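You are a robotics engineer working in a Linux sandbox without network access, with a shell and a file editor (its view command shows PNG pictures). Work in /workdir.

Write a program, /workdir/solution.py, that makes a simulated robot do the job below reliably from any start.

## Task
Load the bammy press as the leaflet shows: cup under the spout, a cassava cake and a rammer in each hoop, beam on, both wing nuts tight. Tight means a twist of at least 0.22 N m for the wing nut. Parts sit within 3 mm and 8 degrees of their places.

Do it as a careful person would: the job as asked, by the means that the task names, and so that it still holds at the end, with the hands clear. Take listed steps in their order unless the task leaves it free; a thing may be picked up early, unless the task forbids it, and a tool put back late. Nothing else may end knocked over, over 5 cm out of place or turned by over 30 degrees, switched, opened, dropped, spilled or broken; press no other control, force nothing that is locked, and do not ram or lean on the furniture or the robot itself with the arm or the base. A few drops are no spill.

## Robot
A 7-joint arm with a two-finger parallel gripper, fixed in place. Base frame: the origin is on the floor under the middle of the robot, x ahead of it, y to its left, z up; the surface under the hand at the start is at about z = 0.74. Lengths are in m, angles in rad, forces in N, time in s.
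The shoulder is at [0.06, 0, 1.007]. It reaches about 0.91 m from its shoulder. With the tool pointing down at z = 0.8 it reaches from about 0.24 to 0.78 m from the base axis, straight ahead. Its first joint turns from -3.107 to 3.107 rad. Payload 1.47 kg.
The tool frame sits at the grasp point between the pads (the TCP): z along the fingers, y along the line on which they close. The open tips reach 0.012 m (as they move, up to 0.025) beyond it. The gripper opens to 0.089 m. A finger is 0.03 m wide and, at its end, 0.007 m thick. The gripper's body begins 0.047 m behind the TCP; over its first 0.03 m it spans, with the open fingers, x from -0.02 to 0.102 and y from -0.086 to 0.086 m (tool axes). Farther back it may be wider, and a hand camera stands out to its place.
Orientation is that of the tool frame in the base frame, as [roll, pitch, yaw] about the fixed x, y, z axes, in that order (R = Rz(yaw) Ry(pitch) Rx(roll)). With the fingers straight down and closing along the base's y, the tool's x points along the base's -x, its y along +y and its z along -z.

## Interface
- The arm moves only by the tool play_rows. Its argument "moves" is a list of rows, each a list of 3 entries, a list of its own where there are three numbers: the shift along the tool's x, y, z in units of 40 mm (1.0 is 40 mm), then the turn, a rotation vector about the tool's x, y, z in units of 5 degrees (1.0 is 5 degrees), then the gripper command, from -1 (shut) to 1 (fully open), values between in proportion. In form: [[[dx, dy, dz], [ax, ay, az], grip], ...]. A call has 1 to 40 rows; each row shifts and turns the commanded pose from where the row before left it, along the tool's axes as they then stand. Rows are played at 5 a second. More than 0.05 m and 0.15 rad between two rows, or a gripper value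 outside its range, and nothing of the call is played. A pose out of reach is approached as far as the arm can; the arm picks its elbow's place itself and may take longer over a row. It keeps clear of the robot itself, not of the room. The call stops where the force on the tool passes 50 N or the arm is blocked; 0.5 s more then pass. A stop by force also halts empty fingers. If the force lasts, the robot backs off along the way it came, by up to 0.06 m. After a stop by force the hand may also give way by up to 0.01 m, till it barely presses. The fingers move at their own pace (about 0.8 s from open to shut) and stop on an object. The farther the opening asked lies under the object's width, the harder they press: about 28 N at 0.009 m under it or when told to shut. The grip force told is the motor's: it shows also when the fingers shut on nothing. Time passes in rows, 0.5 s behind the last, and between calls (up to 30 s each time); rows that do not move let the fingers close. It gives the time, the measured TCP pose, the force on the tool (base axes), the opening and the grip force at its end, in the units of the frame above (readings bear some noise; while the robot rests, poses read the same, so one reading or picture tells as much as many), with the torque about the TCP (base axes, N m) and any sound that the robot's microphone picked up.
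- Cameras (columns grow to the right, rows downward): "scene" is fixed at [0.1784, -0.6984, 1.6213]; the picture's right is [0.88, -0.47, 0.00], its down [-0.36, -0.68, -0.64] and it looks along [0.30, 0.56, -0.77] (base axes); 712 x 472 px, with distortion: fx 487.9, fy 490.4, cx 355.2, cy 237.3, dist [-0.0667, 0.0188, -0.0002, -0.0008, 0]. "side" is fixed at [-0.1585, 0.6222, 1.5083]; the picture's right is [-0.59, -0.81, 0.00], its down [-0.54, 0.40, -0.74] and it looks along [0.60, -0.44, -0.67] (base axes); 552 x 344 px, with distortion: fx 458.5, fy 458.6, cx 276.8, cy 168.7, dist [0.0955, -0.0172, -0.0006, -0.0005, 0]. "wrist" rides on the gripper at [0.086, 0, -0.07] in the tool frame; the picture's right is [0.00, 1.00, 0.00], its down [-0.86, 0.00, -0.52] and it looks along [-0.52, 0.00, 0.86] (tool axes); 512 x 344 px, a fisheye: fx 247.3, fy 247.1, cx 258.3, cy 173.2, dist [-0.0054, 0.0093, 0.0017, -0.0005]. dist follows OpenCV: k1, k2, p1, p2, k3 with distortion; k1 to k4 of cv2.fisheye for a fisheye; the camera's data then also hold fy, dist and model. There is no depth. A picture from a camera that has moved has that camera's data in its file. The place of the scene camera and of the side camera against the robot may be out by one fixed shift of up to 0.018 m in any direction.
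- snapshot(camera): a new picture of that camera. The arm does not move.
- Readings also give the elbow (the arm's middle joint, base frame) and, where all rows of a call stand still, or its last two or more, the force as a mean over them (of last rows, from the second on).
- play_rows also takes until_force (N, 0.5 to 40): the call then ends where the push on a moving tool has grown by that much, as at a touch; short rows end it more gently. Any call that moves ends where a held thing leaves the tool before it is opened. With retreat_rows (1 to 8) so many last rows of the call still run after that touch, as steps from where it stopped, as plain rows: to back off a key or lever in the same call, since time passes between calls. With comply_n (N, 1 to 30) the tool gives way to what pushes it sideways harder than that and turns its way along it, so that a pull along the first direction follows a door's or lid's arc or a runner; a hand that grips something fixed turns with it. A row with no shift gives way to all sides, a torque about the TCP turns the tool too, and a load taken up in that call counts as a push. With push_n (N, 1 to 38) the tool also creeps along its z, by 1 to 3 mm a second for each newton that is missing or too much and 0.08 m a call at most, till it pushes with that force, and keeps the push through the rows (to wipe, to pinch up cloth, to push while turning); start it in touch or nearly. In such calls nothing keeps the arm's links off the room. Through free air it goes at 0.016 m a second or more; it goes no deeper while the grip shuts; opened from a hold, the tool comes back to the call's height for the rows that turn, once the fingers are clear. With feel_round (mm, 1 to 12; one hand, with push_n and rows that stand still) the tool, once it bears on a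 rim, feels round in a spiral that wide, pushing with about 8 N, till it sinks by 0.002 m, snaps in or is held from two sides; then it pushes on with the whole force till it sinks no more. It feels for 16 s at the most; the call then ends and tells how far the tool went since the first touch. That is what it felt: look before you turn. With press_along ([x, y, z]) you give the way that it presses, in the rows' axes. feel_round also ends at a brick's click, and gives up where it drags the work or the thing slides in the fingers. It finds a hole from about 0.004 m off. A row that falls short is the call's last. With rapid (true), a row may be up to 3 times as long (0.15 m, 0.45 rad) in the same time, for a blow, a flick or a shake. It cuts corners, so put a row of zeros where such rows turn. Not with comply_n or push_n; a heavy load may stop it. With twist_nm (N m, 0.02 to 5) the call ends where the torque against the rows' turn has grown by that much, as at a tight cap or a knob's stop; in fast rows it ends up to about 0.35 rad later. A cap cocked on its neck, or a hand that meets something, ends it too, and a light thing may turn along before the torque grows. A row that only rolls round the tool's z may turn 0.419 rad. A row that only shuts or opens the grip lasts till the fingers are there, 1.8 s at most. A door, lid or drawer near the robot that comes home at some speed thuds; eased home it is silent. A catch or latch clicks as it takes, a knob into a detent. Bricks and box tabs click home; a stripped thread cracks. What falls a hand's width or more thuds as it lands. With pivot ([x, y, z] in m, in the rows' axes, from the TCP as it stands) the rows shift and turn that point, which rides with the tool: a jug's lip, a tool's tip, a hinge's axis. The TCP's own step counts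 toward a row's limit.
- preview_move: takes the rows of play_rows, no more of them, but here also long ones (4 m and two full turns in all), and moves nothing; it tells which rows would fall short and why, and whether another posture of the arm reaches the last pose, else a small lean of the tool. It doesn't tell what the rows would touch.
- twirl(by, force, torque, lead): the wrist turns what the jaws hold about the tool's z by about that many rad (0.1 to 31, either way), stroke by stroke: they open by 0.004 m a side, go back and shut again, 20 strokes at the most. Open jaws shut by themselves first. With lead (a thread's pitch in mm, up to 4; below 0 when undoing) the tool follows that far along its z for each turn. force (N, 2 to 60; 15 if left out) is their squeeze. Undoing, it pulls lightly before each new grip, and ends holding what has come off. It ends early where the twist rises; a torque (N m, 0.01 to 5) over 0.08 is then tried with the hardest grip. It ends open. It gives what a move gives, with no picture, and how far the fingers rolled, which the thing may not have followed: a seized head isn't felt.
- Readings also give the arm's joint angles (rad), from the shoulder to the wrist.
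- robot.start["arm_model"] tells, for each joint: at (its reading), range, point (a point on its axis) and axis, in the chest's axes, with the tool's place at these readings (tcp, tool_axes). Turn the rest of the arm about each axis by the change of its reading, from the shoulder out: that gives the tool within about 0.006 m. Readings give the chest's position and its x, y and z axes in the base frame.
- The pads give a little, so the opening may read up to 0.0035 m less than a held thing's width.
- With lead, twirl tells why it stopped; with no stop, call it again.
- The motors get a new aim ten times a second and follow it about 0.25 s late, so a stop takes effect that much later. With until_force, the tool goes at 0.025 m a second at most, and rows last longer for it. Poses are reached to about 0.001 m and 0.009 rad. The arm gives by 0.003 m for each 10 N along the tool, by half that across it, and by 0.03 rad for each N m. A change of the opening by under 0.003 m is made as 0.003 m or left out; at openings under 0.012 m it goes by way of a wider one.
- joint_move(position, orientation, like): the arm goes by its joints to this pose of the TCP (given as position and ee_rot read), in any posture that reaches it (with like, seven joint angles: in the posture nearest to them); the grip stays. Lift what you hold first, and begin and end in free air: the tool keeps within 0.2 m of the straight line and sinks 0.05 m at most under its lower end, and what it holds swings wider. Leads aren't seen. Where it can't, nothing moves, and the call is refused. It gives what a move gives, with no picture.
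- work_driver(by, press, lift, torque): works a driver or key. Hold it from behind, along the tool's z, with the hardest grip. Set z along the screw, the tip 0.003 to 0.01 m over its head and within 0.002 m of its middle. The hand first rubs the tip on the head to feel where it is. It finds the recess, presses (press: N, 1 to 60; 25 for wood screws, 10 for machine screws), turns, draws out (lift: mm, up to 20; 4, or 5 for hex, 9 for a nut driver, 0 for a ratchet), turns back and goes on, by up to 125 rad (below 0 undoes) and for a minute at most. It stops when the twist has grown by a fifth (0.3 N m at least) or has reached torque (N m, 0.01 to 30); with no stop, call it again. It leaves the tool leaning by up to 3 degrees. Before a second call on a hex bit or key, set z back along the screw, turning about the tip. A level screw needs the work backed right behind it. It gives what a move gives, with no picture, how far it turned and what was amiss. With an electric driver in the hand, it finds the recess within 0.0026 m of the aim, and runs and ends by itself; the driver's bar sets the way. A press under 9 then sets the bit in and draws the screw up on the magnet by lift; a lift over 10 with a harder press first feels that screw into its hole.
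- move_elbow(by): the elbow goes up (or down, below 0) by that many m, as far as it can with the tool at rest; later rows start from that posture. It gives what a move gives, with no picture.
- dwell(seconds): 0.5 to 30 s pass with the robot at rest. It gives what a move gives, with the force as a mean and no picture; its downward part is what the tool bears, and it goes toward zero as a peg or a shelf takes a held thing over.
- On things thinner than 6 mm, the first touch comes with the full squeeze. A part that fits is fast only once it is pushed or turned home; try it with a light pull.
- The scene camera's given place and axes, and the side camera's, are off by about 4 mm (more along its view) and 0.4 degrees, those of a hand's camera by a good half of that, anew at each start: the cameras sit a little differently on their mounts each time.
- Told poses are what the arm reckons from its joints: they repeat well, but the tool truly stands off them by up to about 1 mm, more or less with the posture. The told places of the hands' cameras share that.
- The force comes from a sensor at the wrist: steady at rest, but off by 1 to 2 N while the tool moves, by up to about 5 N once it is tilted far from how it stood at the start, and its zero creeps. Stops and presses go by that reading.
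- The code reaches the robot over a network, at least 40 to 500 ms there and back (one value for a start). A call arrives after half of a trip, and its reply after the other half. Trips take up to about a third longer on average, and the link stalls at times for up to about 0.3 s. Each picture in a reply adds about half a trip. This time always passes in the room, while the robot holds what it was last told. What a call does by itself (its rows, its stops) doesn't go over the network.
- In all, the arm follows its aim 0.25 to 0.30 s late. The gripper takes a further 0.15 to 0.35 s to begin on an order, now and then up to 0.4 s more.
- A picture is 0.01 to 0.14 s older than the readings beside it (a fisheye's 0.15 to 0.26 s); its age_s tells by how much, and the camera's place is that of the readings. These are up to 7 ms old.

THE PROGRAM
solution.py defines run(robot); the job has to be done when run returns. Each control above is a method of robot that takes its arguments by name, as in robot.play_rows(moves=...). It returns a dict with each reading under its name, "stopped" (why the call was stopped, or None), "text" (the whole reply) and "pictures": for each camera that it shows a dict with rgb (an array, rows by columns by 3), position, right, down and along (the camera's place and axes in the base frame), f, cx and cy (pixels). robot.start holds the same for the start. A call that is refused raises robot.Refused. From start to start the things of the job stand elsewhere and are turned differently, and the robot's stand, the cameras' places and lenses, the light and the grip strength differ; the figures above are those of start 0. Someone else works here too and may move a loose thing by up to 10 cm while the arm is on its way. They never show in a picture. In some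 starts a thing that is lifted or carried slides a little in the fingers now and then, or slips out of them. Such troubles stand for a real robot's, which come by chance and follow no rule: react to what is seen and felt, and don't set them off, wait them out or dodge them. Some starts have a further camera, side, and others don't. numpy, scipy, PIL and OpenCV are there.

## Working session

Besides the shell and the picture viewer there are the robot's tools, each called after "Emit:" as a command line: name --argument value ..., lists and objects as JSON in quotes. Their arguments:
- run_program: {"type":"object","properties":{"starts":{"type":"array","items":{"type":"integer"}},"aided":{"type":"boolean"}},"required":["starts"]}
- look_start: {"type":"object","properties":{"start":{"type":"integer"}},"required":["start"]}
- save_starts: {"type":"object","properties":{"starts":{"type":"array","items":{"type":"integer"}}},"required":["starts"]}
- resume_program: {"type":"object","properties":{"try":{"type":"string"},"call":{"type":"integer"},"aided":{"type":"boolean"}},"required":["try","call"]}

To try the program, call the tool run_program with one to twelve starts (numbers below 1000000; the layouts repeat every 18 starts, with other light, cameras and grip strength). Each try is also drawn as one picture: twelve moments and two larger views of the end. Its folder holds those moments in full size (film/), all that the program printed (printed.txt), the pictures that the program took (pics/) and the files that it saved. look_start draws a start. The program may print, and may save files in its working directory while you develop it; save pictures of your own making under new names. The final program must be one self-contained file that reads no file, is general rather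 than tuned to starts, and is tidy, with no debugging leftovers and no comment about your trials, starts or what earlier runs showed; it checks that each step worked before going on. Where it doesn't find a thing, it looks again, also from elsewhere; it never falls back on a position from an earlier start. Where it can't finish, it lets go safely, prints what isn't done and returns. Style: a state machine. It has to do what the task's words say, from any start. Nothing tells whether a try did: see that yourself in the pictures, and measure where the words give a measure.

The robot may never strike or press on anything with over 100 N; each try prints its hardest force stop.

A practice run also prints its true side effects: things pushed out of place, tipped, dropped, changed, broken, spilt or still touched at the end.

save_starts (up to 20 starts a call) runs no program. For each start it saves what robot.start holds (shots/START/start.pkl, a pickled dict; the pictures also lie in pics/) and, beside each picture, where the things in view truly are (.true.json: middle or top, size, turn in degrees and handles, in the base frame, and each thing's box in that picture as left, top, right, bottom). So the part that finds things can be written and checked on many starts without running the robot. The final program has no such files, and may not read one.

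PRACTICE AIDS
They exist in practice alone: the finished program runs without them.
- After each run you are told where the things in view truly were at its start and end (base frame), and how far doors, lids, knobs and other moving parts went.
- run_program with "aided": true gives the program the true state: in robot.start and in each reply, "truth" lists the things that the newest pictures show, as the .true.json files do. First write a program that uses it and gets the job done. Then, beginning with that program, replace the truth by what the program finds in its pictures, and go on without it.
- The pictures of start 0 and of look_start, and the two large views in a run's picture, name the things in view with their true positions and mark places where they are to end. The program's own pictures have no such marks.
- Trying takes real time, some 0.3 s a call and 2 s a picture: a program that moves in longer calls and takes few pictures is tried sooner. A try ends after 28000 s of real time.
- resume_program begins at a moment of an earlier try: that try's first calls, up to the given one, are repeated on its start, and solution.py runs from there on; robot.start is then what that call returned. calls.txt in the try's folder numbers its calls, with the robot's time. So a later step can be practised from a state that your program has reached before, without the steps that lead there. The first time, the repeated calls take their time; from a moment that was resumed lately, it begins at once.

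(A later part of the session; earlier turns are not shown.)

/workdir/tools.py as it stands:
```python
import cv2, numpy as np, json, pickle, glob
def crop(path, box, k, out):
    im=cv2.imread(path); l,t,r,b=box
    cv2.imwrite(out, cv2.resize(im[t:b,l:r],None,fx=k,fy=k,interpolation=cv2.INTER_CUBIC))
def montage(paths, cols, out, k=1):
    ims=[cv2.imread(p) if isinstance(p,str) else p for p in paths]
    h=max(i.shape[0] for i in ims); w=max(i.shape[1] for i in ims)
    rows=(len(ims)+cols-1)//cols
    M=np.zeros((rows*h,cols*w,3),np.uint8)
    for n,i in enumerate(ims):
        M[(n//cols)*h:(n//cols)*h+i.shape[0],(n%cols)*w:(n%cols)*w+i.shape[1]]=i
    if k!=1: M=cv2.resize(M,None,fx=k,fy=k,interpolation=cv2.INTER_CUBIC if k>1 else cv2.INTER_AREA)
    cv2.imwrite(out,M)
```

```bash
cd /workdir; cat dev/models.py dev/vision.py
```

```text
def fingertip(width):
    """How far the fingertips stand beyond the TCP at this opening."""
    return math.sqrt(0.055 ** 2 - (width / 2 - 0.009) ** 2) - 0.030


@lru_cache(maxsize=64)
def hand_shape(width):
    shape, tip, half = Shape(0.008), fingertip(width), width / 2
    across = frame(turn([0, np.pi / 2, 0]))
    for s in (-1, 1):
        shape.box(-0.015, 0.015, s * half, s * (half + 0.007), tip - 0.018, tip)
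        shape.box(-0.015, 0.015, s * half, s * (half + 0.014), tip - 0.040, tip - 0.018)
        link = [(0.037, 0.002), (0.037, 0.018), (0.058, 0.047), (0.10, 0.05), (0.10, 0.002)]
        shape.prism([(back - tip, s * (half + out)) for back, out in link[::s]], -0.016, 0.016, across)
    shape.box(-0.021, 0.021, -0.056, 0.056, -0.077, -0.047).box(-0.04, 0.04, -0.056, 0.056, -0.13, -0.077)
    shape.box(0.03, 0.105, -0.018, 0.018, -0.125, -0.059).box(-0.062, -0.035, -0.022, 0.022, -0.155, -0.093)
    return shape.drum(0, 0, 0.046, -0.27, -0.13)


def press_shape():
    shape = Shape(0.012)
    shape.box(-0.1746, 0.1746, -0.0996, 0.0448, 0.001, 0.0113).box(-0.1496, 0.1496, -0.0296, 0.0296, 0.0113, 0.0571)
    for s in (-1, 1):
        shape.box(s * 0.1509, s * 0.1675, -0.0195, 0.0195, 0.0113, 0.1282)
        shape.drum(s * ROD_X, 0, 0.0039, 0.0571, ROD_TOP, rims=False).circle(s * ROD_X, 0, ROD_TOP, 0.0039)
        shape.circle(s * 0.1634, -0.0882, 0.0123, 0.0042).circle(s * 0.1634, 0.0339, 0.0123, 0.0042)
    return shape.circle(0, RING_Y, 0.016, 0.0294, 0.002, 32).circle(0, RING_Y, 0.016, 0.0294, -0.002, 32)


def leaflet_shape():
    side = frame(np.array([[0.0, 0, 1], [1, 0, 0], [0, 1, 0]]))
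    return Shape(0.015).prism([(0, 0), (0.19, 0), (0.125, 0.265)], -0.21, 0.21, side)


def board_shape():
    shape = Shape(0.008).box(-0.1446, 0.1446, -0.0286, 0.0286, 0.0004, 0.0137)
    for x in SEATS:
        shape.circle(x, 0, 0.0187, 0.0255, count=24).circle(x, 0, 0.0187, 0.0287, count=24)
    for s in (-1, 1):
        shape.circle(s * ROD_X, 0, 0.0137, 0.0048, count=20)
    return shape.box(-0.011, 0.011, -0.058, -0.029, 0.004, 0.014)


def beam_shape():
    shape = Shape(0.008).box(-0.1676, 0.1676, -0.0146, 0.0146, 0.0004, 0.0197)
    return shape.circle(-ROD_X, 0, 0.0197, 0.0048, count=24).circle(ROD_X, 0, 0.0197, 0.0048, count=24)


def tube_shape(radius, height, wire):
    shape = Shape().drum(0, 0, radius, 0, height - 2 * wire, rims=False).circle(0, 0, 0, radius)
    return shape.circle(0, 0, height - wire, radius - wire, wire).circle(0, 0, height - wire, radius - wire, -wire)


def cake_shape():
    shape = Shape(0.003).drum(0, 0, 0.0205, 0.0028, 0.0172)
    return shape.drum(0, 0, 0.017, 0, 0.02, rims=False, flanks=False)


def rammer_shape():
    return Shape().drum(0, 0, 0.0204, 0.0004, 0.0096).drum(0, 0, 0.0118, 0.0096, 0.0345)


def nut_shape():
    shape = Shape(0.0025).drum(0, 0, 0.0093, 0, 0.012).circle(0, 0, 0, 0.0048).circle(0, 0, 0.012, 0.004)
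    wing = np.array([(8, 2), (17, 6), (23, 15.2), (22, 22.2), (15, 22.6), (8, 12)]) / 1000
    for s in (-1, 1):
        shape.prism(wing, -0.0022, 0.0022, frame(np.array([[s, 0, 0], [0, 0, -s], [0, 1, 0]])))
    return shape


def lattice(xs, ys, zs):
    return np.stack(np.meshgrid(xs, ys, zs), -1).reshape(-1, 3).astype(float)


def around(radius, zs):
    return np.array([(radius * np.cos(a), radius * np.sin(a), z) for a in np.arange(6) * np.pi / 3 for z in zs])


@dataclass(frozen=True, eq=False)
class Kind:
    name: str
    shape: Shape
    tint: tuple         # log(R/G) and log(G/B) against the table, then their spreads
    skin: np.ndarray    # points that show this tint
    height: float
    rests: tuple = (0,)  # tilts (degrees) at which it can lie still
    order: int = 0      # how often it repeats in a turn about its axis; 0 if it is round
    doubtful: float = 0.3  # a find that scores less is not believed
    most_lean: float = 20  # degrees that the hand may lean when it puts the thing in its place

    @property
    def long(self):
        return self.shape.size > 0.1


TABLE, WIDE = 0.74, 0.089
PITCH, FIRM_TWIST = 0.00125, 0.36
STRIDE = np.array([35, 35, 0, 25, 14, 18, 10])  # path samples for each radian of each joint
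ROD_X, ROD_TOP, RING_Y, SEATS = 0.125, 0.159, -0.064, (0.0, -0.07, 0.07)
PLATE_TOP, BED_TOP, BOARD_TOP, POST_TOP = 0.012, 0.058, 0.072, 0.129
TEAK, PINE, CREAM = (0.41, 0.33, 0.09, 0.11), (0.175, 0.30, 0.06, 0.09), (0.045, 0.15, 0.05, 0.06)
BRASS, STEEL = (0.18, 0.75, 0.12, 0.27), (0.0, -0.02, 0.12, 0.17)
PRESS = Kind("press", press_shape(), TEAK, lattice(np.linspace(-0.165, 0.165, 6), (-0.09, -0.03, 0.035), [0.011]), 0.16, order=1)
LEAFLET = Kind("leaflet", leaflet_shape(), (0.05, 0.1, 0.1, 0.12), lattice((-0.2, 0, 0.2), [0.003], [0.006]), 0.265, order=1)
BOARD = Kind("drain board", board_shape(), PINE, lattice(np.linspace(-0.138, 0.138, 6), (-0.022, 0.022), [0.013]), 0.019, order=1)
BEAM = Kind("beam", beam_shape(), TEAK, lattice(np.linspace(-0.16, 0.16, 6), (-0.008, 0.008), [0.012]), 0.02, order=2)
CUP = Kind("cup", tube_shape(0.0251, 0.0403, 0.0013), STEEL, around(0.022, [0.03]), 0.04, (0, 90, 180))
HOOP = Kind("hoop", tube_shape(0.0245, 0.0358, 0.0014), STEEL, around(0.022, [0.028]), 0.036, (0, 90))
CAKE = Kind("cake", cake_shape(), CREAM, around(0.014, [0.012]), 0.02, (0, 90))
RAMMER = Kind("rammer", rammer_shape(), PINE, np.vstack([around(0.015, [0.006]), around(0.005, [0.028])]), 0.036, (0, 108, 180))
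NUT = Kind("wing nut", nut_shape(), BRASS, np.vstack([lattice((-0.017, 0.017), [0], (0.012, 0.017)), lattice((-0.007, 0.007), [0], [0.006])]),
           0.023, (0, 90, 124), 2, 0.25, 0)


@dataclass(eq=False)
class Thing:
    kind: Kind
    pose: np.ndarray
    score: float = 0.0

    @property
    def middle(self):
        return carry(self.pose, UP * self.kind.height / 2)

    @property
    def tilt(self):
        return math.acos(np.clip(self.pose[2, 2], -1, 1))

    @property
    def bottom(self):
        return carry(self.pose, self.kind.shape.corners)[:, 2].min()

    def distance(self, points):
        return self.kind.shape.distance(carry(inv(self.pose), points))


class Camera:
    """What is learnt about the wrist camera: how it sits on its mount, and how it renders grey."""

    def __init__(self):
        self.mount, self.grey = np.eye(4), np.zeros(3, np.float32)


def log_colours(rgb):
    logs = np.log(cv2.GaussianBlur(rgb.astype(np.float32), (0, 0), 0.9) + 4)
    return np.stack([logs[..., 0] - logs[..., 1], logs[..., 1] - logs[..., 2], logs[..., 1]], -1)


def edge_field(image):
    """Edge strength (saturating at 1) times the cosine and sine of twice the edge's normal angle."""
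    gx, gy = (cv2.Sobel(image, cv2.CV_32F, *order) / 8 for order in ((1, 0), (0, 1)))
    field = np.stack([(gx * gx - gy * gy).sum(2), 2 * (gx * gy).sum(2)], -1)
    return field / (np.linalg.norm(field, axis=2, keepdims=True) + 40)


def sample(grid, uv):
    u = np.clip(np.rint(uv[..., 0]), 0, grid.shape[1] - 1).astype(int)
    v = np.clip(np.rint(uv[..., 1]), 0, grid.shape[0] - 1).astype(int)
    return grid[v, u]


class View:
    """One picture of the wrist camera."""

    def __init__(self, picture, width, camera):
        self.picture, self.camera = picture, camera
        axes = np.c_[picture["right"], picture["down"], picture["along"]]
        self.told = frame(Rotation.from_matrix(axes).as_matrix(), picture["position"])
        self.tool = self.told @ inv(CAMERA)
        self.image = cv2.GaussianBlur(picture["rgb"].astype(np.float32), (0, 0), 0.6)
        self.colours = log_colours(picture["rgb"])
        self.free = self._free_of_hand(width)
        self.cache = {}

    @property
    def pose(self):
        return self.told @ self.camera.mount

    @property
    def eye(self):
        return self.pose[:3, 3]

    def project(self, points):
        p, k = self.picture, self.picture["dist"]
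        local = carry(inv(self.pose), points)
        radius = np.hypot(local[..., 0], local[..., 1]) + 1e-12
        angle = np.minimum(np.arctan2(radius, local[..., 2]), 1.5)
        a2 = angle * angle
        scale = angle * (1 + a2 * (k[0] + a2 * (k[1] + a2 * (k[2] + a2 * k[3])))) / radius
        return local[..., :2] * scale[..., None] * [p["f"], p["fy"]] + [p["cx"], p["cy"]]

    def _free_of_hand(self, width):
        p = self.picture
        v, u = np.indices(self.image.shape[:2])
        blocked = (np.hypot(u - p["cx"], v - p["cy"]) > 1.02 * p["f"]).astype(np.uint8)
        for _, _, corners in hand_shape(round(width, 3)).solids[:7]:
            between = (corners[:, None] + corners[None]).reshape(-1, 3) / 2
            uv = self.project(carry(self.tool, between))
            cv2.fillConvexPoly(blocked, cv2.convexHull(np.rint(uv).astype(np.int32)), 1)
        blocked[[0, -1]], blocked[:, [0, -1]] = 1, 1
        return cv2.dilate(blocked, np.ones((7, 7), np.uint8)) == 0

    def likeness(self, tint):
        if tint not in self.cache:
            off = ((self.colours - self.camera.grey)[..., :2] - tint[:2]) / tint[2:]
            self.cache[tint] = np.exp(-0.25 * (off ** 2).sum(2) ** 2 / 2).astype(np.float32)
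        return self.cache[tint]

    def edges(self, zoom):
        """The edge field of the picture shrunk by `zoom`, at full size."""
        if zoom not in self.cache:
            small = cv2.resize(self.image, None, fx=1 / zoom, fy=1 / zoom, interpolation=cv2.INTER_AREA)
            self.cache[zoom] = cv2.resize(cv2.GaussianBlur(edge_field(small), (0, 0), 0.6), self.image.shape[1::-1])
        return self.cache[zoom]

    def shows(self, points, screens=()):
        shown = sample(self.free, self.project(points))
        for thing in screens:
            back = inv(thing.pose)
            shown[shown] = ~thing.kind.shape.hides(carry(back, self.eye), carry(back, points[shown]), 0.0005)
        return shown

    def outline(self, shape, pose, screens=()):
        """The outline points in sight, their pixels, and the outline's normals in the picture."""
        eye = carry(inv(pose), self.eye)
        points = shape.contour(eye)
        keep = ~shape.hides(eye, points)
        points, tangents = carry(pose, points[keep]), shape.tangents[keep] @ pose[:3, :3].T
        keep = self.shows(points, screens)
        uv = self.project(points[keep])
        along = self.project(points[keep] + 1e-4 * tangents[keep]) - uv
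        along /= np.linalg.norm(along, axis=1, keepdims=True) + 1e-12
        return points[keep], uv, along[:, ::-1] * [1, -1]

    def nearest_edges(self, uv, normals, reach):
        """For each outline pixel: how far along its normal the best edge lies, and how much to trust it."""
        steps = np.arange(-reach - 1.5, reach + 1.51, 0.5)
        profile = 0
        for aside in (-1.2, 0, 1.2):
            at = uv[:, None] + steps[:, None] * normals[:, None] + aside * (normals[:, ::-1] * [1, -1])[:, None]
            profile = profile + cv2.remap(self.image, at.astype(np.float32), None, cv2.INTER_CUBIC) / 3
        slope = np.linalg.norm(profile[:, 2:] - profile[:, :-2], axis=2)
        before, here, after, steps = slope[:, :-2], slope[:, 1:-1], slope[:, 2:], steps[2:-2]
        merit = np.where((here >= before) & (here > after), here, 0) * np.exp(-(steps / reach) ** 2)
        best = np.arange(len(uv)), merit.argmax(1)
        offset = steps[best[1]] + 0.25 * (before - after)[best] / np.minimum((before - 2 * here + after)[best], -1e-6)
        return offset, np.clip((here[best] - 3) / 18, 0, 1) * (merit[best] > 0)


FLAT = (0.01, 0.01, 0, 0, 0, 0.2)


def twist(x):
    return frame(turn(x[3:]), x[:3])


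def fit(views, thing, slack, screens=(), reaches=(3, 2, 1.5, 1.5), axes=np.eye(3), calibrate=False):
    """Move a thing's outline onto the edges. `slack` is the spread allowed in shift and turn along `axes`."""
    camera, pose, middle = views[0].camera, thing.pose, thing.middle
    slack = np.r_[slack, np.array([0.004] * 3 + [0.007] * 3) * calibrate] + 1e-9
    pivot, x, mount = frame(axes, middle), np.zeros(12), camera.mount
    for reach in reaches:
        rows, offsets, trust = [], [], []
        for view in views:
            points, uv, normals = view.outline(thing.kind.shape, pose, screens)
            if len(points) == 0:
                continue
            pull = np.stack([((view.project(points + 1e-5 * e) - uv) * normals).sum(1) for e in np.eye(3)], 1) / 1e-5
            lens = view.pose[:3, :3]
            rows.append(np.hstack([pull @ axes, np.cross(points - middle, pull) @ axes,
                                   -pull @ lens, -np.cross(points - view.eye, pull) @ lens]))
            found = view.nearest_edges(uv, normals, reach)
            offsets.append(found[0])
            trust.append(found[1])
        if not rows:
            break
        J, offsets, trust, step = np.vstack(rows) * slack, np.concatenate(offsets), np.concatenate(trust), np.zeros(12)
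        for i in range(8):
            weight = trust / (1 + ((offsets - J @ step) / max(0.6, reach * 0.7 ** i)) ** 2) ** 2
            step = np.linalg.solve(J.T @ (J * weight[:, None]) + np.eye(12), J.T @ (weight * offsets) - x / slack)
        x += step * slack
        pose = pivot @ twist(x[:6]) @ inv(pivot) @ thing.pose
        if calibrate:
            camera.mount = mount @ twist(x[6:])
    found = Thing(thing.kind, pose)
    found.score = float(edge_scores(views, thing.kind, pose, np.zeros((1, 3)), screens, 0)[0]
                        * colour_scores(views, thing.kind, pose, np.zeros((1, 3)), screens)[0])
    return found


def nearness(view, points):
    return (0.3 / np.linalg.norm(points - view.eye, axis=-1)) ** 3


def colour_scores(views, kind, pose, shifts, screens=()):
    """For each shift of the pose: how well the pictures show the kind's tint there (0 to 1)."""
    skin, total, weights = carry(pose, kind.skin), 0.0, 1e-6
    for view in views:
        points = skin + shifts[:, None]
        weight = view.shows(points.reshape(-1, 3), screens).reshape(points.shape[:2]) * nearness(view, points[:, :1])
        total = total + (weight * sample(view.likeness(kind.tint), view.project(points))).sum(1)
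        weights = weights + weight.sum(1)
    return total / weights


def edge_scores(views, kind, pose, shifts, screens=(), blur=0.0016):
    """For each small shift of the pose: how well edges follow the outline (up to 1), forgiving about `blur`."""
    total, weights, whole = np.zeros(len(shifts)), 1e-9, 0.0
    for view in views:
        points, _, normals = view.outline(kind.shape, pose, screens)
        if len(points) == 0:
            continue
        weight = nearness(view, points.mean(0))
        zoom = max(1.0, round(2 * blur * view.picture["f"] / np.linalg.norm(points.mean(0) - view.eye)) / 2)
        wanted = np.c_[normals[:, 0] ** 2 - normals[:, 1] ** 2, 2 * normals[:, 0] * normals[:, 1]]
        total += weight * (sample(view.edges(zoom), view.project(points + shifts[:, None])) * wanted).sum((1, 2))
        weights += weight * len(points)
        whole = max(whole, weight * 0.25 * len(kind.shape.points))
    return total / max(weights, whole)


def resting(kind, R, spot):
    """The pose, turned by R, with the middle over `spot` and the lowest corner at its height."""
    middle = R @ UP * kind.height / 2
    low = (kind.shape.corners @ R[2]).min()
    return frame(R, np.asarray(spot) - [middle[0], middle[1], low if abs(low) > 0.0012 else 0])


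def rest_turns(kind, tilts):
    turns = []
    for tilt in tilts:
        upright = tilt % 180 == 0
        span = 2 * np.pi / kind.order if upright and kind.order else 2 * np.pi
        step = min(0.3, 0.008 / np.abs(kind.shape.points).max())
        count = 1 if upright and not kind.order else math.ceil(span / max(step, 0.07))
        turns += [about_z(span * i / count) @ turn([np.radians(tilt), 0, 0]) for i in range(count)]
    return turns


def sweep(views, kind, spots, turns, screens=(), most=5):
    """The best places among `spots` for a thing of this kind, in any of these orientations."""
    views = [v for v in views if v.shows(spots[::7]).any()]
    lifted = spots + UP * min(kind.height, 0.02) / 2
    likely = np.zeros(len(spots), bool)
    for view in views:
        uv = view.project(lifted)
        reach = int(0.012 * view.picture["f"] / (view.eye[2] - spots[0, 2])) * 2 + 1
        busy = cv2.blur(np.linalg.norm(view.edges(1.0), axis=2), (2 * reach, 2 * reach))
        tinted = cv2.blur(view.likeness(kind.tint), (reach, reach))
        likely |= sample(view.free, uv) & (sample(tinted, uv) > 0.2) & ((sample(busy, uv) > 0.15) | (kind is PRESS))
    spots = spots[likely]
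    if len(spots) == 0:
        return []
    poses = [resting(kind, R, np.zeros(3)) for R in turns]
    colour = np.array([colour_scores(views, kind, pose, spots) for pose in poses])
    colour[colour < max(0.35, 0.8 * colour.max() if kind.long else 0)] = 0
    tiles = np.unique(np.floor(spots[:, :2] / 0.04), axis=0, return_inverse=True)[1].ravel()
    scores = np.zeros(colour.shape)
    for i, pose in enumerate(poses):
        for tile in np.unique(tiles[colour[i] > 0]):
            members = np.flatnonzero((tiles == tile) & (colour[i] > 0))
            centre = spots[members].mean(0)
            near = sorted((v for v in views if v.shows(centre[None] + UP * 0.02, screens)[0]), key=lambda v: -nearness(v, centre))
            scores[i, members] = colour[i, members] * edge_scores(near[:3], kind, shifted(pose, centre), spots[members] - centre)
    found = []
    while len(found) < most and scores.max() > 0.12:
        i, j = np.unravel_index(scores.argmax(), scores.shape)
        found.append(Thing(kind, shifted(poses[i], spots[j]), scores[i, j]))
        scores[:, np.linalg.norm(spots - spots[j], axis=1) < 0.016] = 0
    return found
```

```bash
cd /workdir; cat dev/world.py dev/plan.py
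```

```text
class TableMap:
    """The table from above, pieced together from the survey: where it is, and where it is bare."""

    STEP = 0.004

    def __init__(self, views, height):
        x, y = np.meshgrid(np.arange(-0.3, 1.05, self.STEP), np.arange(-1.0, 1.0, self.STEP))
        self.grid = np.stack([x, y, np.full(x.shape, height)], -1)
        colours, best = np.zeros(self.grid.shape), np.zeros(x.shape)
        for view in views:
            uv = view.project(self.grid)
            weight = sample(view.free, uv) * nearness(view, self.grid)
            colours[weight > best] = sample(view.colours, uv)[weight > best]
            best = np.maximum(best, weight)
        seen, grey = best > 0.08, np.array([0.0, 0.0, 5.0])
        for spread in (0.2, 0.1, 0.1):
            bare = seen & (np.linalg.norm(colours[..., :2] - grey[:2], axis=2) < spread) & (colours[..., 2] > grey[2] - 0.55)
            grey = np.median(colours[bare], 0)
        self.grey = grey.astype(np.float32)
        _, labels, sizes, _ = cv2.connectedComponentsWithStats(cv2.morphologyEx(bare.astype(np.uint8), cv2.MORPH_OPEN, np.ones((7, 7))))
        top = cv2.convexHull(cv2.findNonZero((labels == 1 + sizes[1:, 4].argmax()).astype(np.uint8)))
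        self.table = cv2.dilate(cv2.fillConvexPoly(np.zeros(x.shape, np.uint8), top, 1), np.ones((9, 9))) > 0
        green = seen & (colours[..., 0] - grey[0] < -0.2)
        self.room = cv2.distanceTransform((self.table & ~green).astype(np.uint8), cv2.DIST_L2, 3) * self.STEP

    def spots(self, near=None, radius=None, step=1):
        spots = self.grid[::step, ::step][self.table[::step, ::step]]
        return spots if near is None else spots[np.linalg.norm(spots[:, :2] - near[:2], axis=1) < radius]


def best_views(views, point, screens, count=3):
    return sorted((v for v in views if v.shows(point[None], screens)[0]), key=lambda v: -nearness(v, point))[:count]


def sharpen(views, thing, slack, screens=()):
    """Bring a rough find onto the edges: by a fine local search, then by fitting."""
    shifts = lattice(np.arange(-4, 5) * 0.001, np.arange(-4, 5) * 0.001, [0])
    scores = edge_scores(views, thing.kind, thing.pose, shifts, screens, 0.0008)
    reaches = (8, 6, 4, 3, 2, 1.5) if thing.kind.long else (3, 2, 1.5, 1.5)
    return fit(views, Thing(thing.kind, shifted(thing.pose, shifts[scores.argmax()])), slack, screens, reaches)


def gap(a, pose_a, b, pose_b, enough=0.05):
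    """The distance between two shapes, or `enough` if it is more."""
    for one, other, T in ((a, b, inv(pose_b) @ pose_a), (b, a, inv(pose_a) @ pose_b)):
        points = carry(T, one.points)
        close = ((points > other.bounds[0] - enough) & (points < other.bounds[1] + enough)).all(1)
        if close.any():
            enough = min(enough, (other.distance(points[close]) - np.abs(one.radii[close])).min())
    return enough


class World:
    """What is known to stand where."""

    def __init__(self, table_map, press):
        self.map, self.press, self.leaflet = table_map, press, None
        self.loose, self.placed = [], []

    @property
    def table(self):
        return self.press.pose[2, 3]

    def others(self, but=None):
        return [t for t in [self.press, self.leaflet, *self.placed, *self.loose] if t is not None and t is not but]

    def near(self, point, but=None, radius=0.09):
        return [t for t in self.others(but) if t.distance(point[None])[0] < radius]

    def floor(self, spots):
        """The spots, raised to the top of whatever part of the press lies there."""
        spots = np.c_[spots[:, :2], np.full(len(spots), self.table)]
        for thing in [self.press, *self.placed]:
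            local = carry(inv(thing.pose), spots)
            for normals, offsets, corners in thing.kind.shape.solids:
                top = corners[:, 2].max()
                over = (np.c_[local[:, :2], np.full(len(local), top - 1e-4)] @ normals.T < offsets).all(1)
                spots[over, 2] = np.maximum(spots[over, 2], thing.pose[2, 3] + top)
        return spots

    def settle(self, views, thing):
        """Fit a loose thing with height and tilt free, then rest it on the table if it about lies there."""
        screens = [t for t in self.near(thing.middle) if t.distance(thing.middle[None])[0] > 0.003]
        loose = sharpen(views, thing, (0.01, 0.01, 0.003, 0.1, 0.1, 0.3), screens)
        tilt = min(np.radians(thing.kind.rests), key=lambda t: abs(t - loose.tilt))
        swing = np.cross(UP, loose.pose[:3, 2])
        level = turn(swing / (np.linalg.norm(swing) + 1e-12) * (tilt - loose.tilt)) @ loose.pose[:3, :3]
        flat = Thing(thing.kind, resting(thing.kind, level, [*loose.middle[:2], self.table]))
        flat = fit(views, flat, FLAT, screens)
        return flat if flat.score > 0.93 * loose.score else loose

    def detect(self, views, kind, spots, tilts, count):
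        """Up to `count` things of a kind among the spots, where nothing else is known to be."""
        for thing in self.loose + [self.leaflet] * (self.leaflet is not None):
            spots = spots[thing.distance(spots + UP * 0.006) > 0.003]
        screens, found = [t for t in (self.press, self.leaflet) if t is not None], []
        for rough in sweep(views, kind, spots, rest_turns(kind, tilts), screens, count + 4):
            shown = best_views(views, rough.middle + UP * 0.012, screens)
            if shown:
                found.append(self.settle(shown, rough))
        kept = []
        for thing in sorted(found, key=lambda t: -t.score):
            rivals = kept + self.loose + [t for t in self.placed if t.kind is kind]
            if thing.score > kind.doubtful and all(t.distance(thing.middle[None])[0] > 0.004 for t in rivals):
                kept.append(thing)
        return kept[:count]

    def clearance(self, shape, pose, things, enough=0.05):
        for thing in things:
            if np.linalg.norm(thing.pose[:3, 3] - pose[:3, 3]) < thing.kind.shape.size + shape.size + enough:
                enough = gap(shape, pose, thing.kind.shape, thing.pose, enough)
        return enough

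    def above_table(self, shape, pose):
        return (shape.corners @ pose[2, :3]).min() + pose[2, 3] - self.table


@dataclass(frozen=True)
class Pinch:
    """A way to hold a thing, in its own frame."""
    point: tuple
    across: tuple
    width: float
    bite: float = 0.008  # how far the fingertips pass the point
    cost: float = 0.0


@dataclass(eq=False)
class Grasp:
    tool: np.ndarray
    hold: np.ndarray    # the thing's pose in the tool's frame
    width: float
    opening: float
    style: tuple
    cost: float


def pinches(thing):
    kind, R = thing.kind, thing.pose[:3, :3]
    if kind.long:
        width, offsets = (0.058, (-0.035, -0.05, -0.075, -0.11)) if kind is BOARD else (0.03, (0.04, -0.035, 0, 0.075, -0.075, -0.11))
        camera_on_x = -np.sign(R[2, 2])
        return [Pinch((s * x, 0, kind.height * 0.4), (0, s * camera_on_x, 0), width, 0.006, 1.5 * i)
                for i, x in enumerate(offsets) for s in (-1, 1)]
    if kind is NUT:
        ways = [Pinch((0, 0, 0.0165), (s, 0, 0), 0.046, 0.007) for s in (-1, 1)]
        if thing.tilt < 0.5:
            return ways
        return ways * int(abs(R[2, 0]) < 0.2) + [Pinch((0, 0, 0.0113), (0, 0, s), 0.0226, cost=3) for s in (-1, 1)]
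    width = {CUP: 0.0505, HOOP: 0.049, CAKE: 0.041, RAMMER: 0.041}[kind]
    if abs(R[2, 2]) < 0.7:
        level = R.T @ np.cross(UP, R[:, 2])
        along = {CAKE: 0.014, RAMMER: 0.015}.get(kind, kind.height / 2)
        return [Pinch((0, 0, along), tuple(s * level / np.linalg.norm(level)), width) for s in (-1, 1)]
    height, bite = {CUP: (0.028, 0.01), HOOP: (0.026, 0.01), CAKE: (0.0145, 0.0045), RAMMER: (0.027, 0.008)}[kind]
    if R[2, 2] < 0:
        height = 0.005 if kind is RAMMER else kind.height - height
    elif kind is RAMMER:
        width = 0.024
    return [Pinch((0, 0, height), (np.cos(a), np.sin(a), 0), width, bite) for a in np.arange(24) * np.pi / 12]


def heading(vector):
    return math.atan2(vector[1], vector[0])


def blend(a, b, share):
    spin = Rotation.from_matrix(b[:3, :3] @ a[:3, :3].T).as_rotvec()
    return frame(turn(spin * share) @ a[:3, :3], a[:3, 3] + share * (b[:3, 3] - a[:3, 3]))


def apart(a, b):
    """The distance and the angle between two poses."""
    return np.linalg.norm(a[:3, 3] - b[:3, 3]), Rotation.from_matrix(a[:3, :3] @ b[:3, :3].T).magnitude()


class Planner:
    """Chooses viewpoints, grasps and paths that the arm reaches without touching anything."""

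    HOVER = 0.045

    def __init__(self, arm, world):
        self.arm, self.world = arm, world

    def outward(self, point):
        return heading(point - self.arm.shoulder)

    def room(self, tool, q, width, but=None, enough=0.03):
        """How far hand and forearm stay from everything but the table."""
        things = self.world.others(but)
        joints = self.arm.forward(q[None])[1][0]
        forearm = np.vstack([np.linspace(joints[3], joints[4], 6), joints[6]])
        enough = min([enough] + [t.distance(forearm).min() - 0.055 for t in things if t.kind.long])
        return self.world.clearance(hand_shape(round(width, 3)), tool, things, enough)

    def over_table(self, tool, width):
        return self.world.above_table(hand_shape(round(width, 3)), tool)

    def reach(self, tools, rises):
        """Joint angles at each tool pose and each rise above it, and whether all are reached."""
        q, ok = self.arm.solve([shifted(T, UP * rise) for T in tools for rise in rises])
        q, ok = q.reshape(len(tools), len(rises), 7), ok.reshape(len(tools), len(rises)).all(1)
        return q, ok & (np.ptp(q[..., 6], axis=1) < 1)

    def viewpoint(self, target, distance, side=None, lean=0.54, slack=(0, 0.5, -0.5, 1, -1, 1.6, -1.6)):
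        """A tool pose from which the camera looks at the target, as near to the wish as can be."""
        side = self.outward(target) if side is None else side
        wishes = [(abs(s) + 3 * abs(l) + 10 * d, looking(target, distance + d, side + s, lean + l))
                  for s in slack for l in (0, 0.2, -0.2, 0.4, -0.4, 0.6) for d in (0, 0.05, 0.1)]
        tools = [T for _, T in sorted(wishes, key=lambda w: w[0])]
        q, ok = self.arm.solve(tools)
        for i in np.flatnonzero(ok):
            if min(self.room(tools[i], q[i], WIDE), self.over_table(tools[i], WIDE)) > 0.025:
                return tools[i]
        return None

    def grasps(self, thing):
        """All ways to take the thing where it lies, the best first."""
        ways = []
        for n, pinch in enumerate(pinches(thing)):
            point, y = carry(thing.pose, pinch.point), thing.pose[:3, :3] @ pinch.across
            down = thing.pose[:3, 2] * -np.sign(thing.pose[2, 2]) if abs(thing.pose[2, 2]) > 0.9 else y * y[2] - UP
            down /= np.linalg.norm(down)
            for lean in (0, -10, 10, -20, 20, -28, 30, 40, 50, 58):
                R = np.c_[np.cross(y, down), y, down] @ turn([0, np.radians(lean), 0])
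                tool = frame(R, point + R[:, 2] * (pinch.bite - fingertip(pinch.width)))
                pads = carry(tool, lattice((-0.015, 0.015), (-pinch.width / 2 - 0.01, pinch.width / 2 + 0.01), [fingertip(pinch.width)]))
                floor = self.world.table
                if thing.kind is RAMMER and thing.tilt < 0.5:
                    floor = thing.pose[2, 3] + 0.011
                elif thing.bottom > floor + 0.007:
                    floor = thing.bottom
                tool = shifted(tool, UP * max(0.0, floor + 0.0015 - pads[:, 2].min()))
                bite = fingertip(pinch.width) - carry(inv(tool), point)[2]
                if bite > 0.0025 or not thing.kind.order and bite > -0.002:
                    style = (lean, n if thing.kind.order or thing.tilt > 0.7 else 0)
                    ways.append(Grasp(tool, inv(tool) @ thing.pose, pinch.width, 0, style, pinch.cost + abs(lean) / 12))
        q, ok = self.reach([g.tool for g in ways], (0, self.HOVER))
        good = []
        for i in np.flatnonzero(ok):
            grasp = ways[i]
            for margin, cost in ((0.007, 0), (0.003, 1.5)):
                grasp.opening = grasp.width + 2 * margin
                if self.over_table(grasp.tool, grasp.opening) < 0.0005:
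                    continue
                room = min(self.room(shifted(grasp.tool, UP * rise), q[i, 0], grasp.opening, thing, 0.012) for rise in (0, 0.022, self.HOVER))
                if room > 0.0012:
                    grasp.cost += cost + 300 * (0.012 - room) + 0.25 * abs(q[i, 0, 6]) + 2 * max(0, 0.75 - q[i, :, 3].min())
                    good.append(grasp)
                    break
        return sorted(good, key=lambda g: g.cost)

    def delivery(self, slot, goal, hold, width, but=None):
        """The cheapest (cost, pose of the thing) in which this hold brings it into the slot, or None."""
        count = 24 if slot.kind.order == 0 or slot.kind is NUT else slot.kind.order
        poses = [goal @ frame(about_z(2 * np.pi * i / count)) for i in range(count)]
        tools = [pose @ inv(hold) for pose in poses]
        rises = np.linspace(slot.release, slot.entry + 0.012, 5 if slot.kind.long else 3)
        q, ok = self.reach(tools, rises)
        options = []
        for i in np.flatnonzero(ok):
            room = min(self.room(shifted(tools[i], UP * rise), q[i, k], width + 0.008 * (k == 0), but, 0.012) for k, rise in enumerate(rises))
            if room > 0.0006:
                wrist = abs(q[i, 0, 6] + 2.3) if slot.kind is NUT else 0.25 * abs(q[i, 0, 6])
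                options.append((150 * (0.012 - room) + wrist, poses[i]))
        return min(options, key=lambda o: o[0], default=None)

    def direct(self, thing, grasps, slot, goal):
        """The best grasp that takes the thing straight to its slot, or None."""
        best, least, tried = None, np.inf, set()
        for grasp in grasps if thing.tilt < 0.5 else ():
            if grasp.style not in tried and grasp.cost < least and abs(grasp.style[0]) <= slot.kind.most_lean:
                tried.add(grasp.style)
                option = self.delivery(slot, goal, grasp.hold, grasp.width, thing)
                if option and grasp.cost + option[0] < least:
                    best, least = grasp, grasp.cost + option[0]
        return best

    def outcomes(self, kind, hold):
        """(cost, lean) for each lean of the hand at which a thing held so could be set down."""
        found = []
        for lean in np.radians((0, -10, 10, -20, 20, -28, 30, 40, 50, 58)):
            R = hand(0, lean) @ hold[:3, :3]
            tilt = math.degrees(math.acos(np.clip(R[2, 2], -1, 1)))
            rest = min(kind.rests, key=lambda t: abs(t - tilt))
            off = abs(rest - tilt) + (math.degrees(abs(R[2, 0])) if kind.order and rest else 0)
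            if off < (33 if rest == 0 and not kind.long else 14):
                found.append((rest / 6 + (off / 14) ** 2 + abs(lean), lean))
        return sorted(found)

    def bare_spots(self, thing, near):
        """Free places on the table within easy reach, the handiest first."""
        world, size = self.world, thing.kind.shape.size
        spots = world.map.grid[::8, ::8][world.map.room[::8, ::8] > min(size, 0.09) + 0.06]
        spots[:, 2] = world.table
        radius = np.linalg.norm((spots - self.arm.shoulder)[:, :2], axis=1)
        room = np.min([t.distance(spots + UP * 0.005) for t in world.others(thing)], 0)
        cost = np.linalg.norm(spots - near, axis=1) + 2 * np.abs(radius - 0.56) + 3 * np.maximum(0, 0.11 - room)
        keep = (radius > 0.35) & (radius < 0.66) & (room > 0.055)
        return spots[keep][np.argsort(cost[keep])]

    def set_down(self, thing, hold, width, lean):
        """A tool pose with this lean that stands the held thing on a free place, or None."""
        tools, shape = [], thing.kind.shape
        for spot in self.bare_spots(thing, thing.middle)[:40]:
            for aside in (0, 0.8, -0.8, 1.6, -1.6):
                R = hand(self.outward(spot) + aside, lean)
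                tool = resting(thing.kind, R @ hold[:3, :3], spot) @ inv(hold)
                axis = R @ hold[:3, 2]
                if axis[2] > 0.8 or math.cos(heading(axis) - self.outward(spot)) > -0.4:
                    tools.append(shifted(tool, UP * max(0.0, 0.001 - self.over_table(tool, width))))
        q, ok = self.reach(tools, (0, self.HOVER)) if tools else (None, [])
        for i in np.flatnonzero(ok):
            if (self.world.above_table(shape, tools[i] @ hold) < 0.009 and self.room(tools[i], q[i, 0], width + 0.016, thing) > 0.015
                    and self.world.clearance(shape, tools[i] @ hold, self.world.others(thing)) > 0.025):
                return tools[i]
        return None

    def staging(self, thing, grasps):
        """The best grasp and lean to set the thing down nearer by or more upright, or None."""
        options = [(grasp.cost / 2 + cost, i, lean) for i, grasp in enumerate(grasps) for cost, lean in self.outcomes(thing.kind, grasp.hold)]
        for _, i, lean in sorted(options)[:30]:
            if self.set_down(thing, grasps[i].hold, grasps[i].width, lean) is not None:
                return grasps[i]
        return None

    def raised(self, tool, height):
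        """Joint angles for the pose lifted to this height, drawn in towards the robot if need be."""
        inward = -about_z(self.outward(tool[:3, 3]))[:, 0]
        q, ok = self.arm.solve([shifted(tool, UP * max(0.0, height - tool[2, 3]) + inward * d) for d in np.arange(8) * 0.02])
        return q[ok][0] if ok.any() else None

    def path(self, start, wrist, end, width, load=None):
        """Tool poses from start to end, no higher than is needed to pass everything. `load` is (shape, hold)."""
        def room(tool, q):
            least = min(self.room(tool, q, width), self.over_table(tool, width))
            if load:
                pose = tool @ load[1]
                least = min(least, self.world.above_table(load[0], pose), self.world.clearance(load[0], pose, self.world.others(), 0.03))
            return least

        (first, last), _ = self.arm.solve([start, end])
        ends, best = (room(start, first), room(end, last)), None
        for height in self.world.table + np.array([0, 0.11, 0.16, 0.21, 0.26, 0.32, 0.38]):
            stops = [first, self.raised(start, height), self.raised(end, height), last]
            stops = np.array([q for q in stops if q is not None])
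            stops[:2, 6] += 2 * np.pi * np.round((wrist - stops[:2, 6]) / (2 * np.pi))
            qs = np.vstack([np.linspace(a, b, 2 + int(np.abs(b - a) @ STRIDE))[1:] for a, b in zip(stops, stops[1:])])
            tools = self.arm.forward(qs)[0]
            lack = 0.0
            for tool, q in zip(tools, qs):
                need = min(0.02, *(e - 0.002 + 0.3 * apart(tool, T)[0] for e, T in zip(ends, (start, end))))
                lack = max(lack, need - room(tool, q))
                if best and lack >= best[0]:
                    break
            if best is None or lack < best[0]:
                best = lack, [*tools[:-1], end]
            if lack == 0:
                break
        return best[1] if best[0] < 0.012 else None
```

```bash
cd /workdir; cat dev/rig.py dev/x_rec.py dev/lib.py
```

```text
class Setback(Exception):
    """A step did not work; the state machine sorts things out and tries again."""


class Rig:
    """The robot, in the frame of its wrist camera's pictures."""

    def __init__(self, robot):
        self.robot, self.reading = robot, robot.start
        self.arm, self.camera = Arm(robot.start), Camera()
        self.offsets = [np.zeros(3)]
        self.aim, self.opening = self.pose, WIDE

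    @property
    def offset(self):
        return np.median(self.offsets[-15:], 0)

    @property
    def pose(self):
        return frame(Rotation.from_euler("xyz", self.reading["ee_rot"]).as_matrix(), self.reading["position"] + self.offset)

    @property
    def width(self):
        return self.reading["width"]

    @property
    def wrist(self):
        return self.reading["joint angles"][6]

    @property
    def grip(self):
        return float(np.clip(2 * self.opening / WIDE - 1, -1, 1))

    def wait(self):
        self.reading = self.robot.dwell(seconds=0.5)
        return self.reading

    def look(self):
        self.wait()
        view = View(self.robot.snapshot(camera="wrist")["pictures"]["wrist"], self.width, self.camera)
        self.offsets.append(view.tool[:3, 3] - self.reading["position"])
        return view

    def swing(self, tool):
        """Go by the joints, into the posture that the planner reckons with."""
        angles = Rotation.from_matrix(tool[:3, :3]).as_euler("xyz")
        self.reading = self.robot.joint_move(position=(tool[:3, 3] - self.offset).tolist(), orientation=angles.tolist(),
                                             like=self.arm.solve(tool)[0][0].tolist())
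        self.aim = tool if self.reading["stopped"] is None else self.pose

    def play(self, poses, **guards):
        """One row for each pose. Tells whether a guard ended the move early."""
        for first in range(0, len(poses), 40):
            rows = []
            for pose in poses[first:first + 40]:
                step = inv(self.aim) @ pose
                rows.append([(step[:3, 3] / 0.04).tolist(), (Rotation.from_matrix(step[:3, :3]).as_rotvec(degrees=True) / 5).tolist(), self.grip])
                self.aim = pose
            self.reading = self.robot.play_rows(moves=rows, **guards)
            why = self.reading["stopped"]
            if why:
                self.aim = self.pose
                if "asked" in why:
                    return True
                raise Setback(why)
        return False

    def follow(self, poses, pace):
        """Along the poses, gathering speed and easing off; `pace` is the longest row in metres."""
        poses = [self.aim, *poses]
        marks = np.cumsum([0] + [max(d, a / 3) + 1e-9 for d, a in map(apart, poses, poses[1:])])
        rows, done = [], 0.0
        while done < marks[-1]:
            done = min(marks[-1], done + min(pace, 0.008 + 0.7 * done, 0.006 + 0.4 * (marks[-1] - done)))
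            i = min(np.searchsorted(marks, done), len(marks) - 1)
            rows.append(blend(poses[i - 1], poses[i], (done - marks[i - 1]) / (marks[i] - marks[i - 1])))
        self.play(rows)
        distance, angle = apart(self.pose, self.aim)
        self.aim = blend(self.aim, self.pose, 0.3 if distance < 0.002 and angle < 0.02 else 1.0)

    def creep(self, tool, step, **guards):
        distance, angle = apart(self.aim, tool)
        count = max(1, math.ceil(max(distance / step, angle / 0.14)))
        return self.play([blend(self.aim, tool, (i + 1) / count) for i in range(count)], **guards)

    def roll(self, angle, step, **guards):
        count = max(1, math.ceil(abs(angle) / step))
        return self.play([self.aim @ frame(about_z(angle * (i + 1) / count)) for i in range(count)], **guards)

    def jaws(self, opening):
        self.opening = opening
        for _ in range(2):
            self.reading = self.robot.play_rows(moves=[[[0, 0, 0], [0, 0, 0], self.grip]])
            if self.reading["stopped"] is None:
                break
            self.aim = self.pose


import pickle, time, traceback
np.set_printoptions(suppress=True,linewidth=200,precision=2)
TRACE=[]
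def note(*a): TRACE.append(' '.join(str(x) for x in a))
class Rec:
    def __init__(s,robot): s.robot=robot; s.start=robot.start; s.Refused=robot.Refused; s.log=[]; s.truth=[]; s.last=robot.start; s.npic=0
    def __getattr__(s,name):
        def call(**kw):
            try: r=getattr(s.robot,name)(**kw)
            except s.Refused as e: s.log.append((name,kw,str(e))); raise
            k=dict(r); k.pop('text',None)
            if r.get('pictures'):
                s.npic+=1; s.truth=r.get('truth') or []
            s.log.append((name,kw,k)); s.last=r
            extra={a:r[a] for a in r if any(w in a for w in('sound','hear','reach','short')) }
            if extra: note('      !',extra)
            return r
        return call
def mm(x): return (np.asarray(x)*1000).round(1)
def dpose(a,b): return '%s mm %s deg'%(mm(a[:3,3]-b[:3,3]),np.degrees(Rotation.from_matrix(a[:3,:3]@b[:3,:3].T).as_rotvec()).round(1))
def desc(job,t):
    s='%s %s tilt %.0f sc %.2f'%(t.kind.name,mm(t.middle),np.degrees(t.tilt),t.score)
    T=[(np.linalg.norm(np.array(x['centre'])-t.middle),x) for x in job.robot.truth if t.kind.name.split()[-1] in x['name']]
    if T:
        x=min(T,key=lambda a:a[0])[1]; s+=' | true-est %s tilt %s'%(mm(x['centre']+job.rig.offset-t.middle),x['tilt'])
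    return s
def instrument(job):
    rec=job.robot
    def wrap(name):
        f=getattr(job,name)
        def g():
            t0=time.process_time(); n0=len(rec.log)
            try: out=f()
            except Exception as e: note('%d p%d %s !! %s'%(n0,rec.npic,name,e)); raise
            s=''
            if name in('locate','approach','search'): s=desc(job,job.thing)
            if name=='approach' and job.grasp: s+=' style %s cost %.1f direct %s'%(job.grasp.style,job.grasp.cost,job.direct)
            if name=='take': s='w %s f %s'%(job.rig.width,job.rig.reading['finger_force'])
            if name=='verify' and job.slot.thing: s=desc(job,job.slot.thing)+' off goal %s'%mm(job.slot.thing.pose[:3,3]-job.goal(job.slot)[:3,3])
            if name=='calibrate' and job.world: s='press %s sc %.2f mount %s offset %s leaflet %s %.2f'%(mm(job.world.press.pose[:3,3]),job.world.press.score,dpose(job.rig.camera.mount,np.eye(4)),mm(job.rig.offset),dpose(inv(job.world.press.pose)@job.world.leaflet.pose,np.eye(4)),job.world.leaflet.score)
            if name=='take_stock': s=' '.join('%s:%.2f%s'%(t.kind.name[-4:],t.score,'/%.0f'%np.degrees(t.tilt) if t.tilt>0.01 else '') for t in job.world.loose)
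            if name not in('choose','bring') or out.name not in('LOCATE','INSERT'): note('%d p%d %s->%s %.0fs %s'%(n0,rec.npic,name,out.name,time.process_time()-t0,s))
            return out
        setattr(job,name,g)
    for st in State:
        if st.name!='DONE': wrap(st.name.lower())
    hp=job.held_pose
    def held(view):
        h=hp(view)
        if h is not None:
            t=fit([view],Thing(job.thing.kind,view.tool@h),(0,)*6); note('    p%d hold moved'%rec.npic,dpose(h,job.hold),desc(job,t)[len(t.kind.name):].split('tilt',1)[1],'aim err',dpose(view.tool,job.rig.aim))
        return h
    job.held_pose=held
    cr=job.rig.creep
    def creep(tool,step,**kw):
        r=cr(tool,step,**kw)
        if r: note('    stop',kw,'short by',mm(job.rig.pose[2,3]-tool[2,3]),'F',job.rig.reading['wrist_force'],'M',job.rig.reading['torque'])
        return r
    job.rig.creep=creep
import builtins
def print(*a): note('  >',*a)
def run(robot):
    rec=Rec(robot); job=Job(rec); instrument(job)
    try: job.run()
    except Exception: note(traceback.format_exc()); builtins.print(traceback.format_exc()[-600:])
    open('trace.txt','w').write('\n'.join(TRACE)+'\n')
    pickle.dump((robot.start,rec.log),open('log.pkl','wb'))
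    builtins.print([t for t in TRACE if t.startswith('  >')][-1:])
import sys,os,pickle,time; sys.path.insert(0,'/workdir')
from tools import montage
for _m in ('head','geom','shape','models','vision','world','plan','rig','job'):
    if os.path.exists(f'/workdir/dev/{_m}.py'): exec(compile(open(f'/workdir/dev/{_m}.py').read(),_m+'.py','exec'))
np.set_printoptions(suppress=True,linewidth=170,precision=4)
def load(s,run='014'):
    L=pickle.load(open(f'/workdir/runs/{run}_start{s}/log.pkl','rb')); T={}
    for l in L:
        for t in l['truth'] or []: T[(t['name'],tuple(t['centre']))]=t
    return [l for l in L if l['cam']=='wrist'],list(T.values())
def draw(view,things,k=1,pad=None,screens=(),mask=False):
    im=view.picture['rgb'][:,:,::-1].copy()
    if mask: im[cv2.morphologyEx(view.free.astype(np.uint8),cv2.MORPH_GRADIENT,np.ones((2,2),np.uint8))>0]=(255,0,255)
    uv=np.vstack([np.zeros((0,2))]+[view.outline(t.kind.shape,t.pose,[s for s in screens if s is not t])[1] for t in things]); l=t=0
    if pad is not None and len(uv):
        l,t=np.maximum(uv.min(0).astype(int)-pad,0); r,b=uv.max(0).astype(int)+pad; im=im[t:b,l:r]
    im=cv2.resize(im,None,fx=k,fy=k,interpolation=cv2.INTER_CUBIC)
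    for u in uv: cv2.circle(im,tuple(np.round((u-[l,t]+0.5)*k-0.5).astype(int).tolist()),1 if k>3 else 0,(0,255,0),-1)
    return im
```

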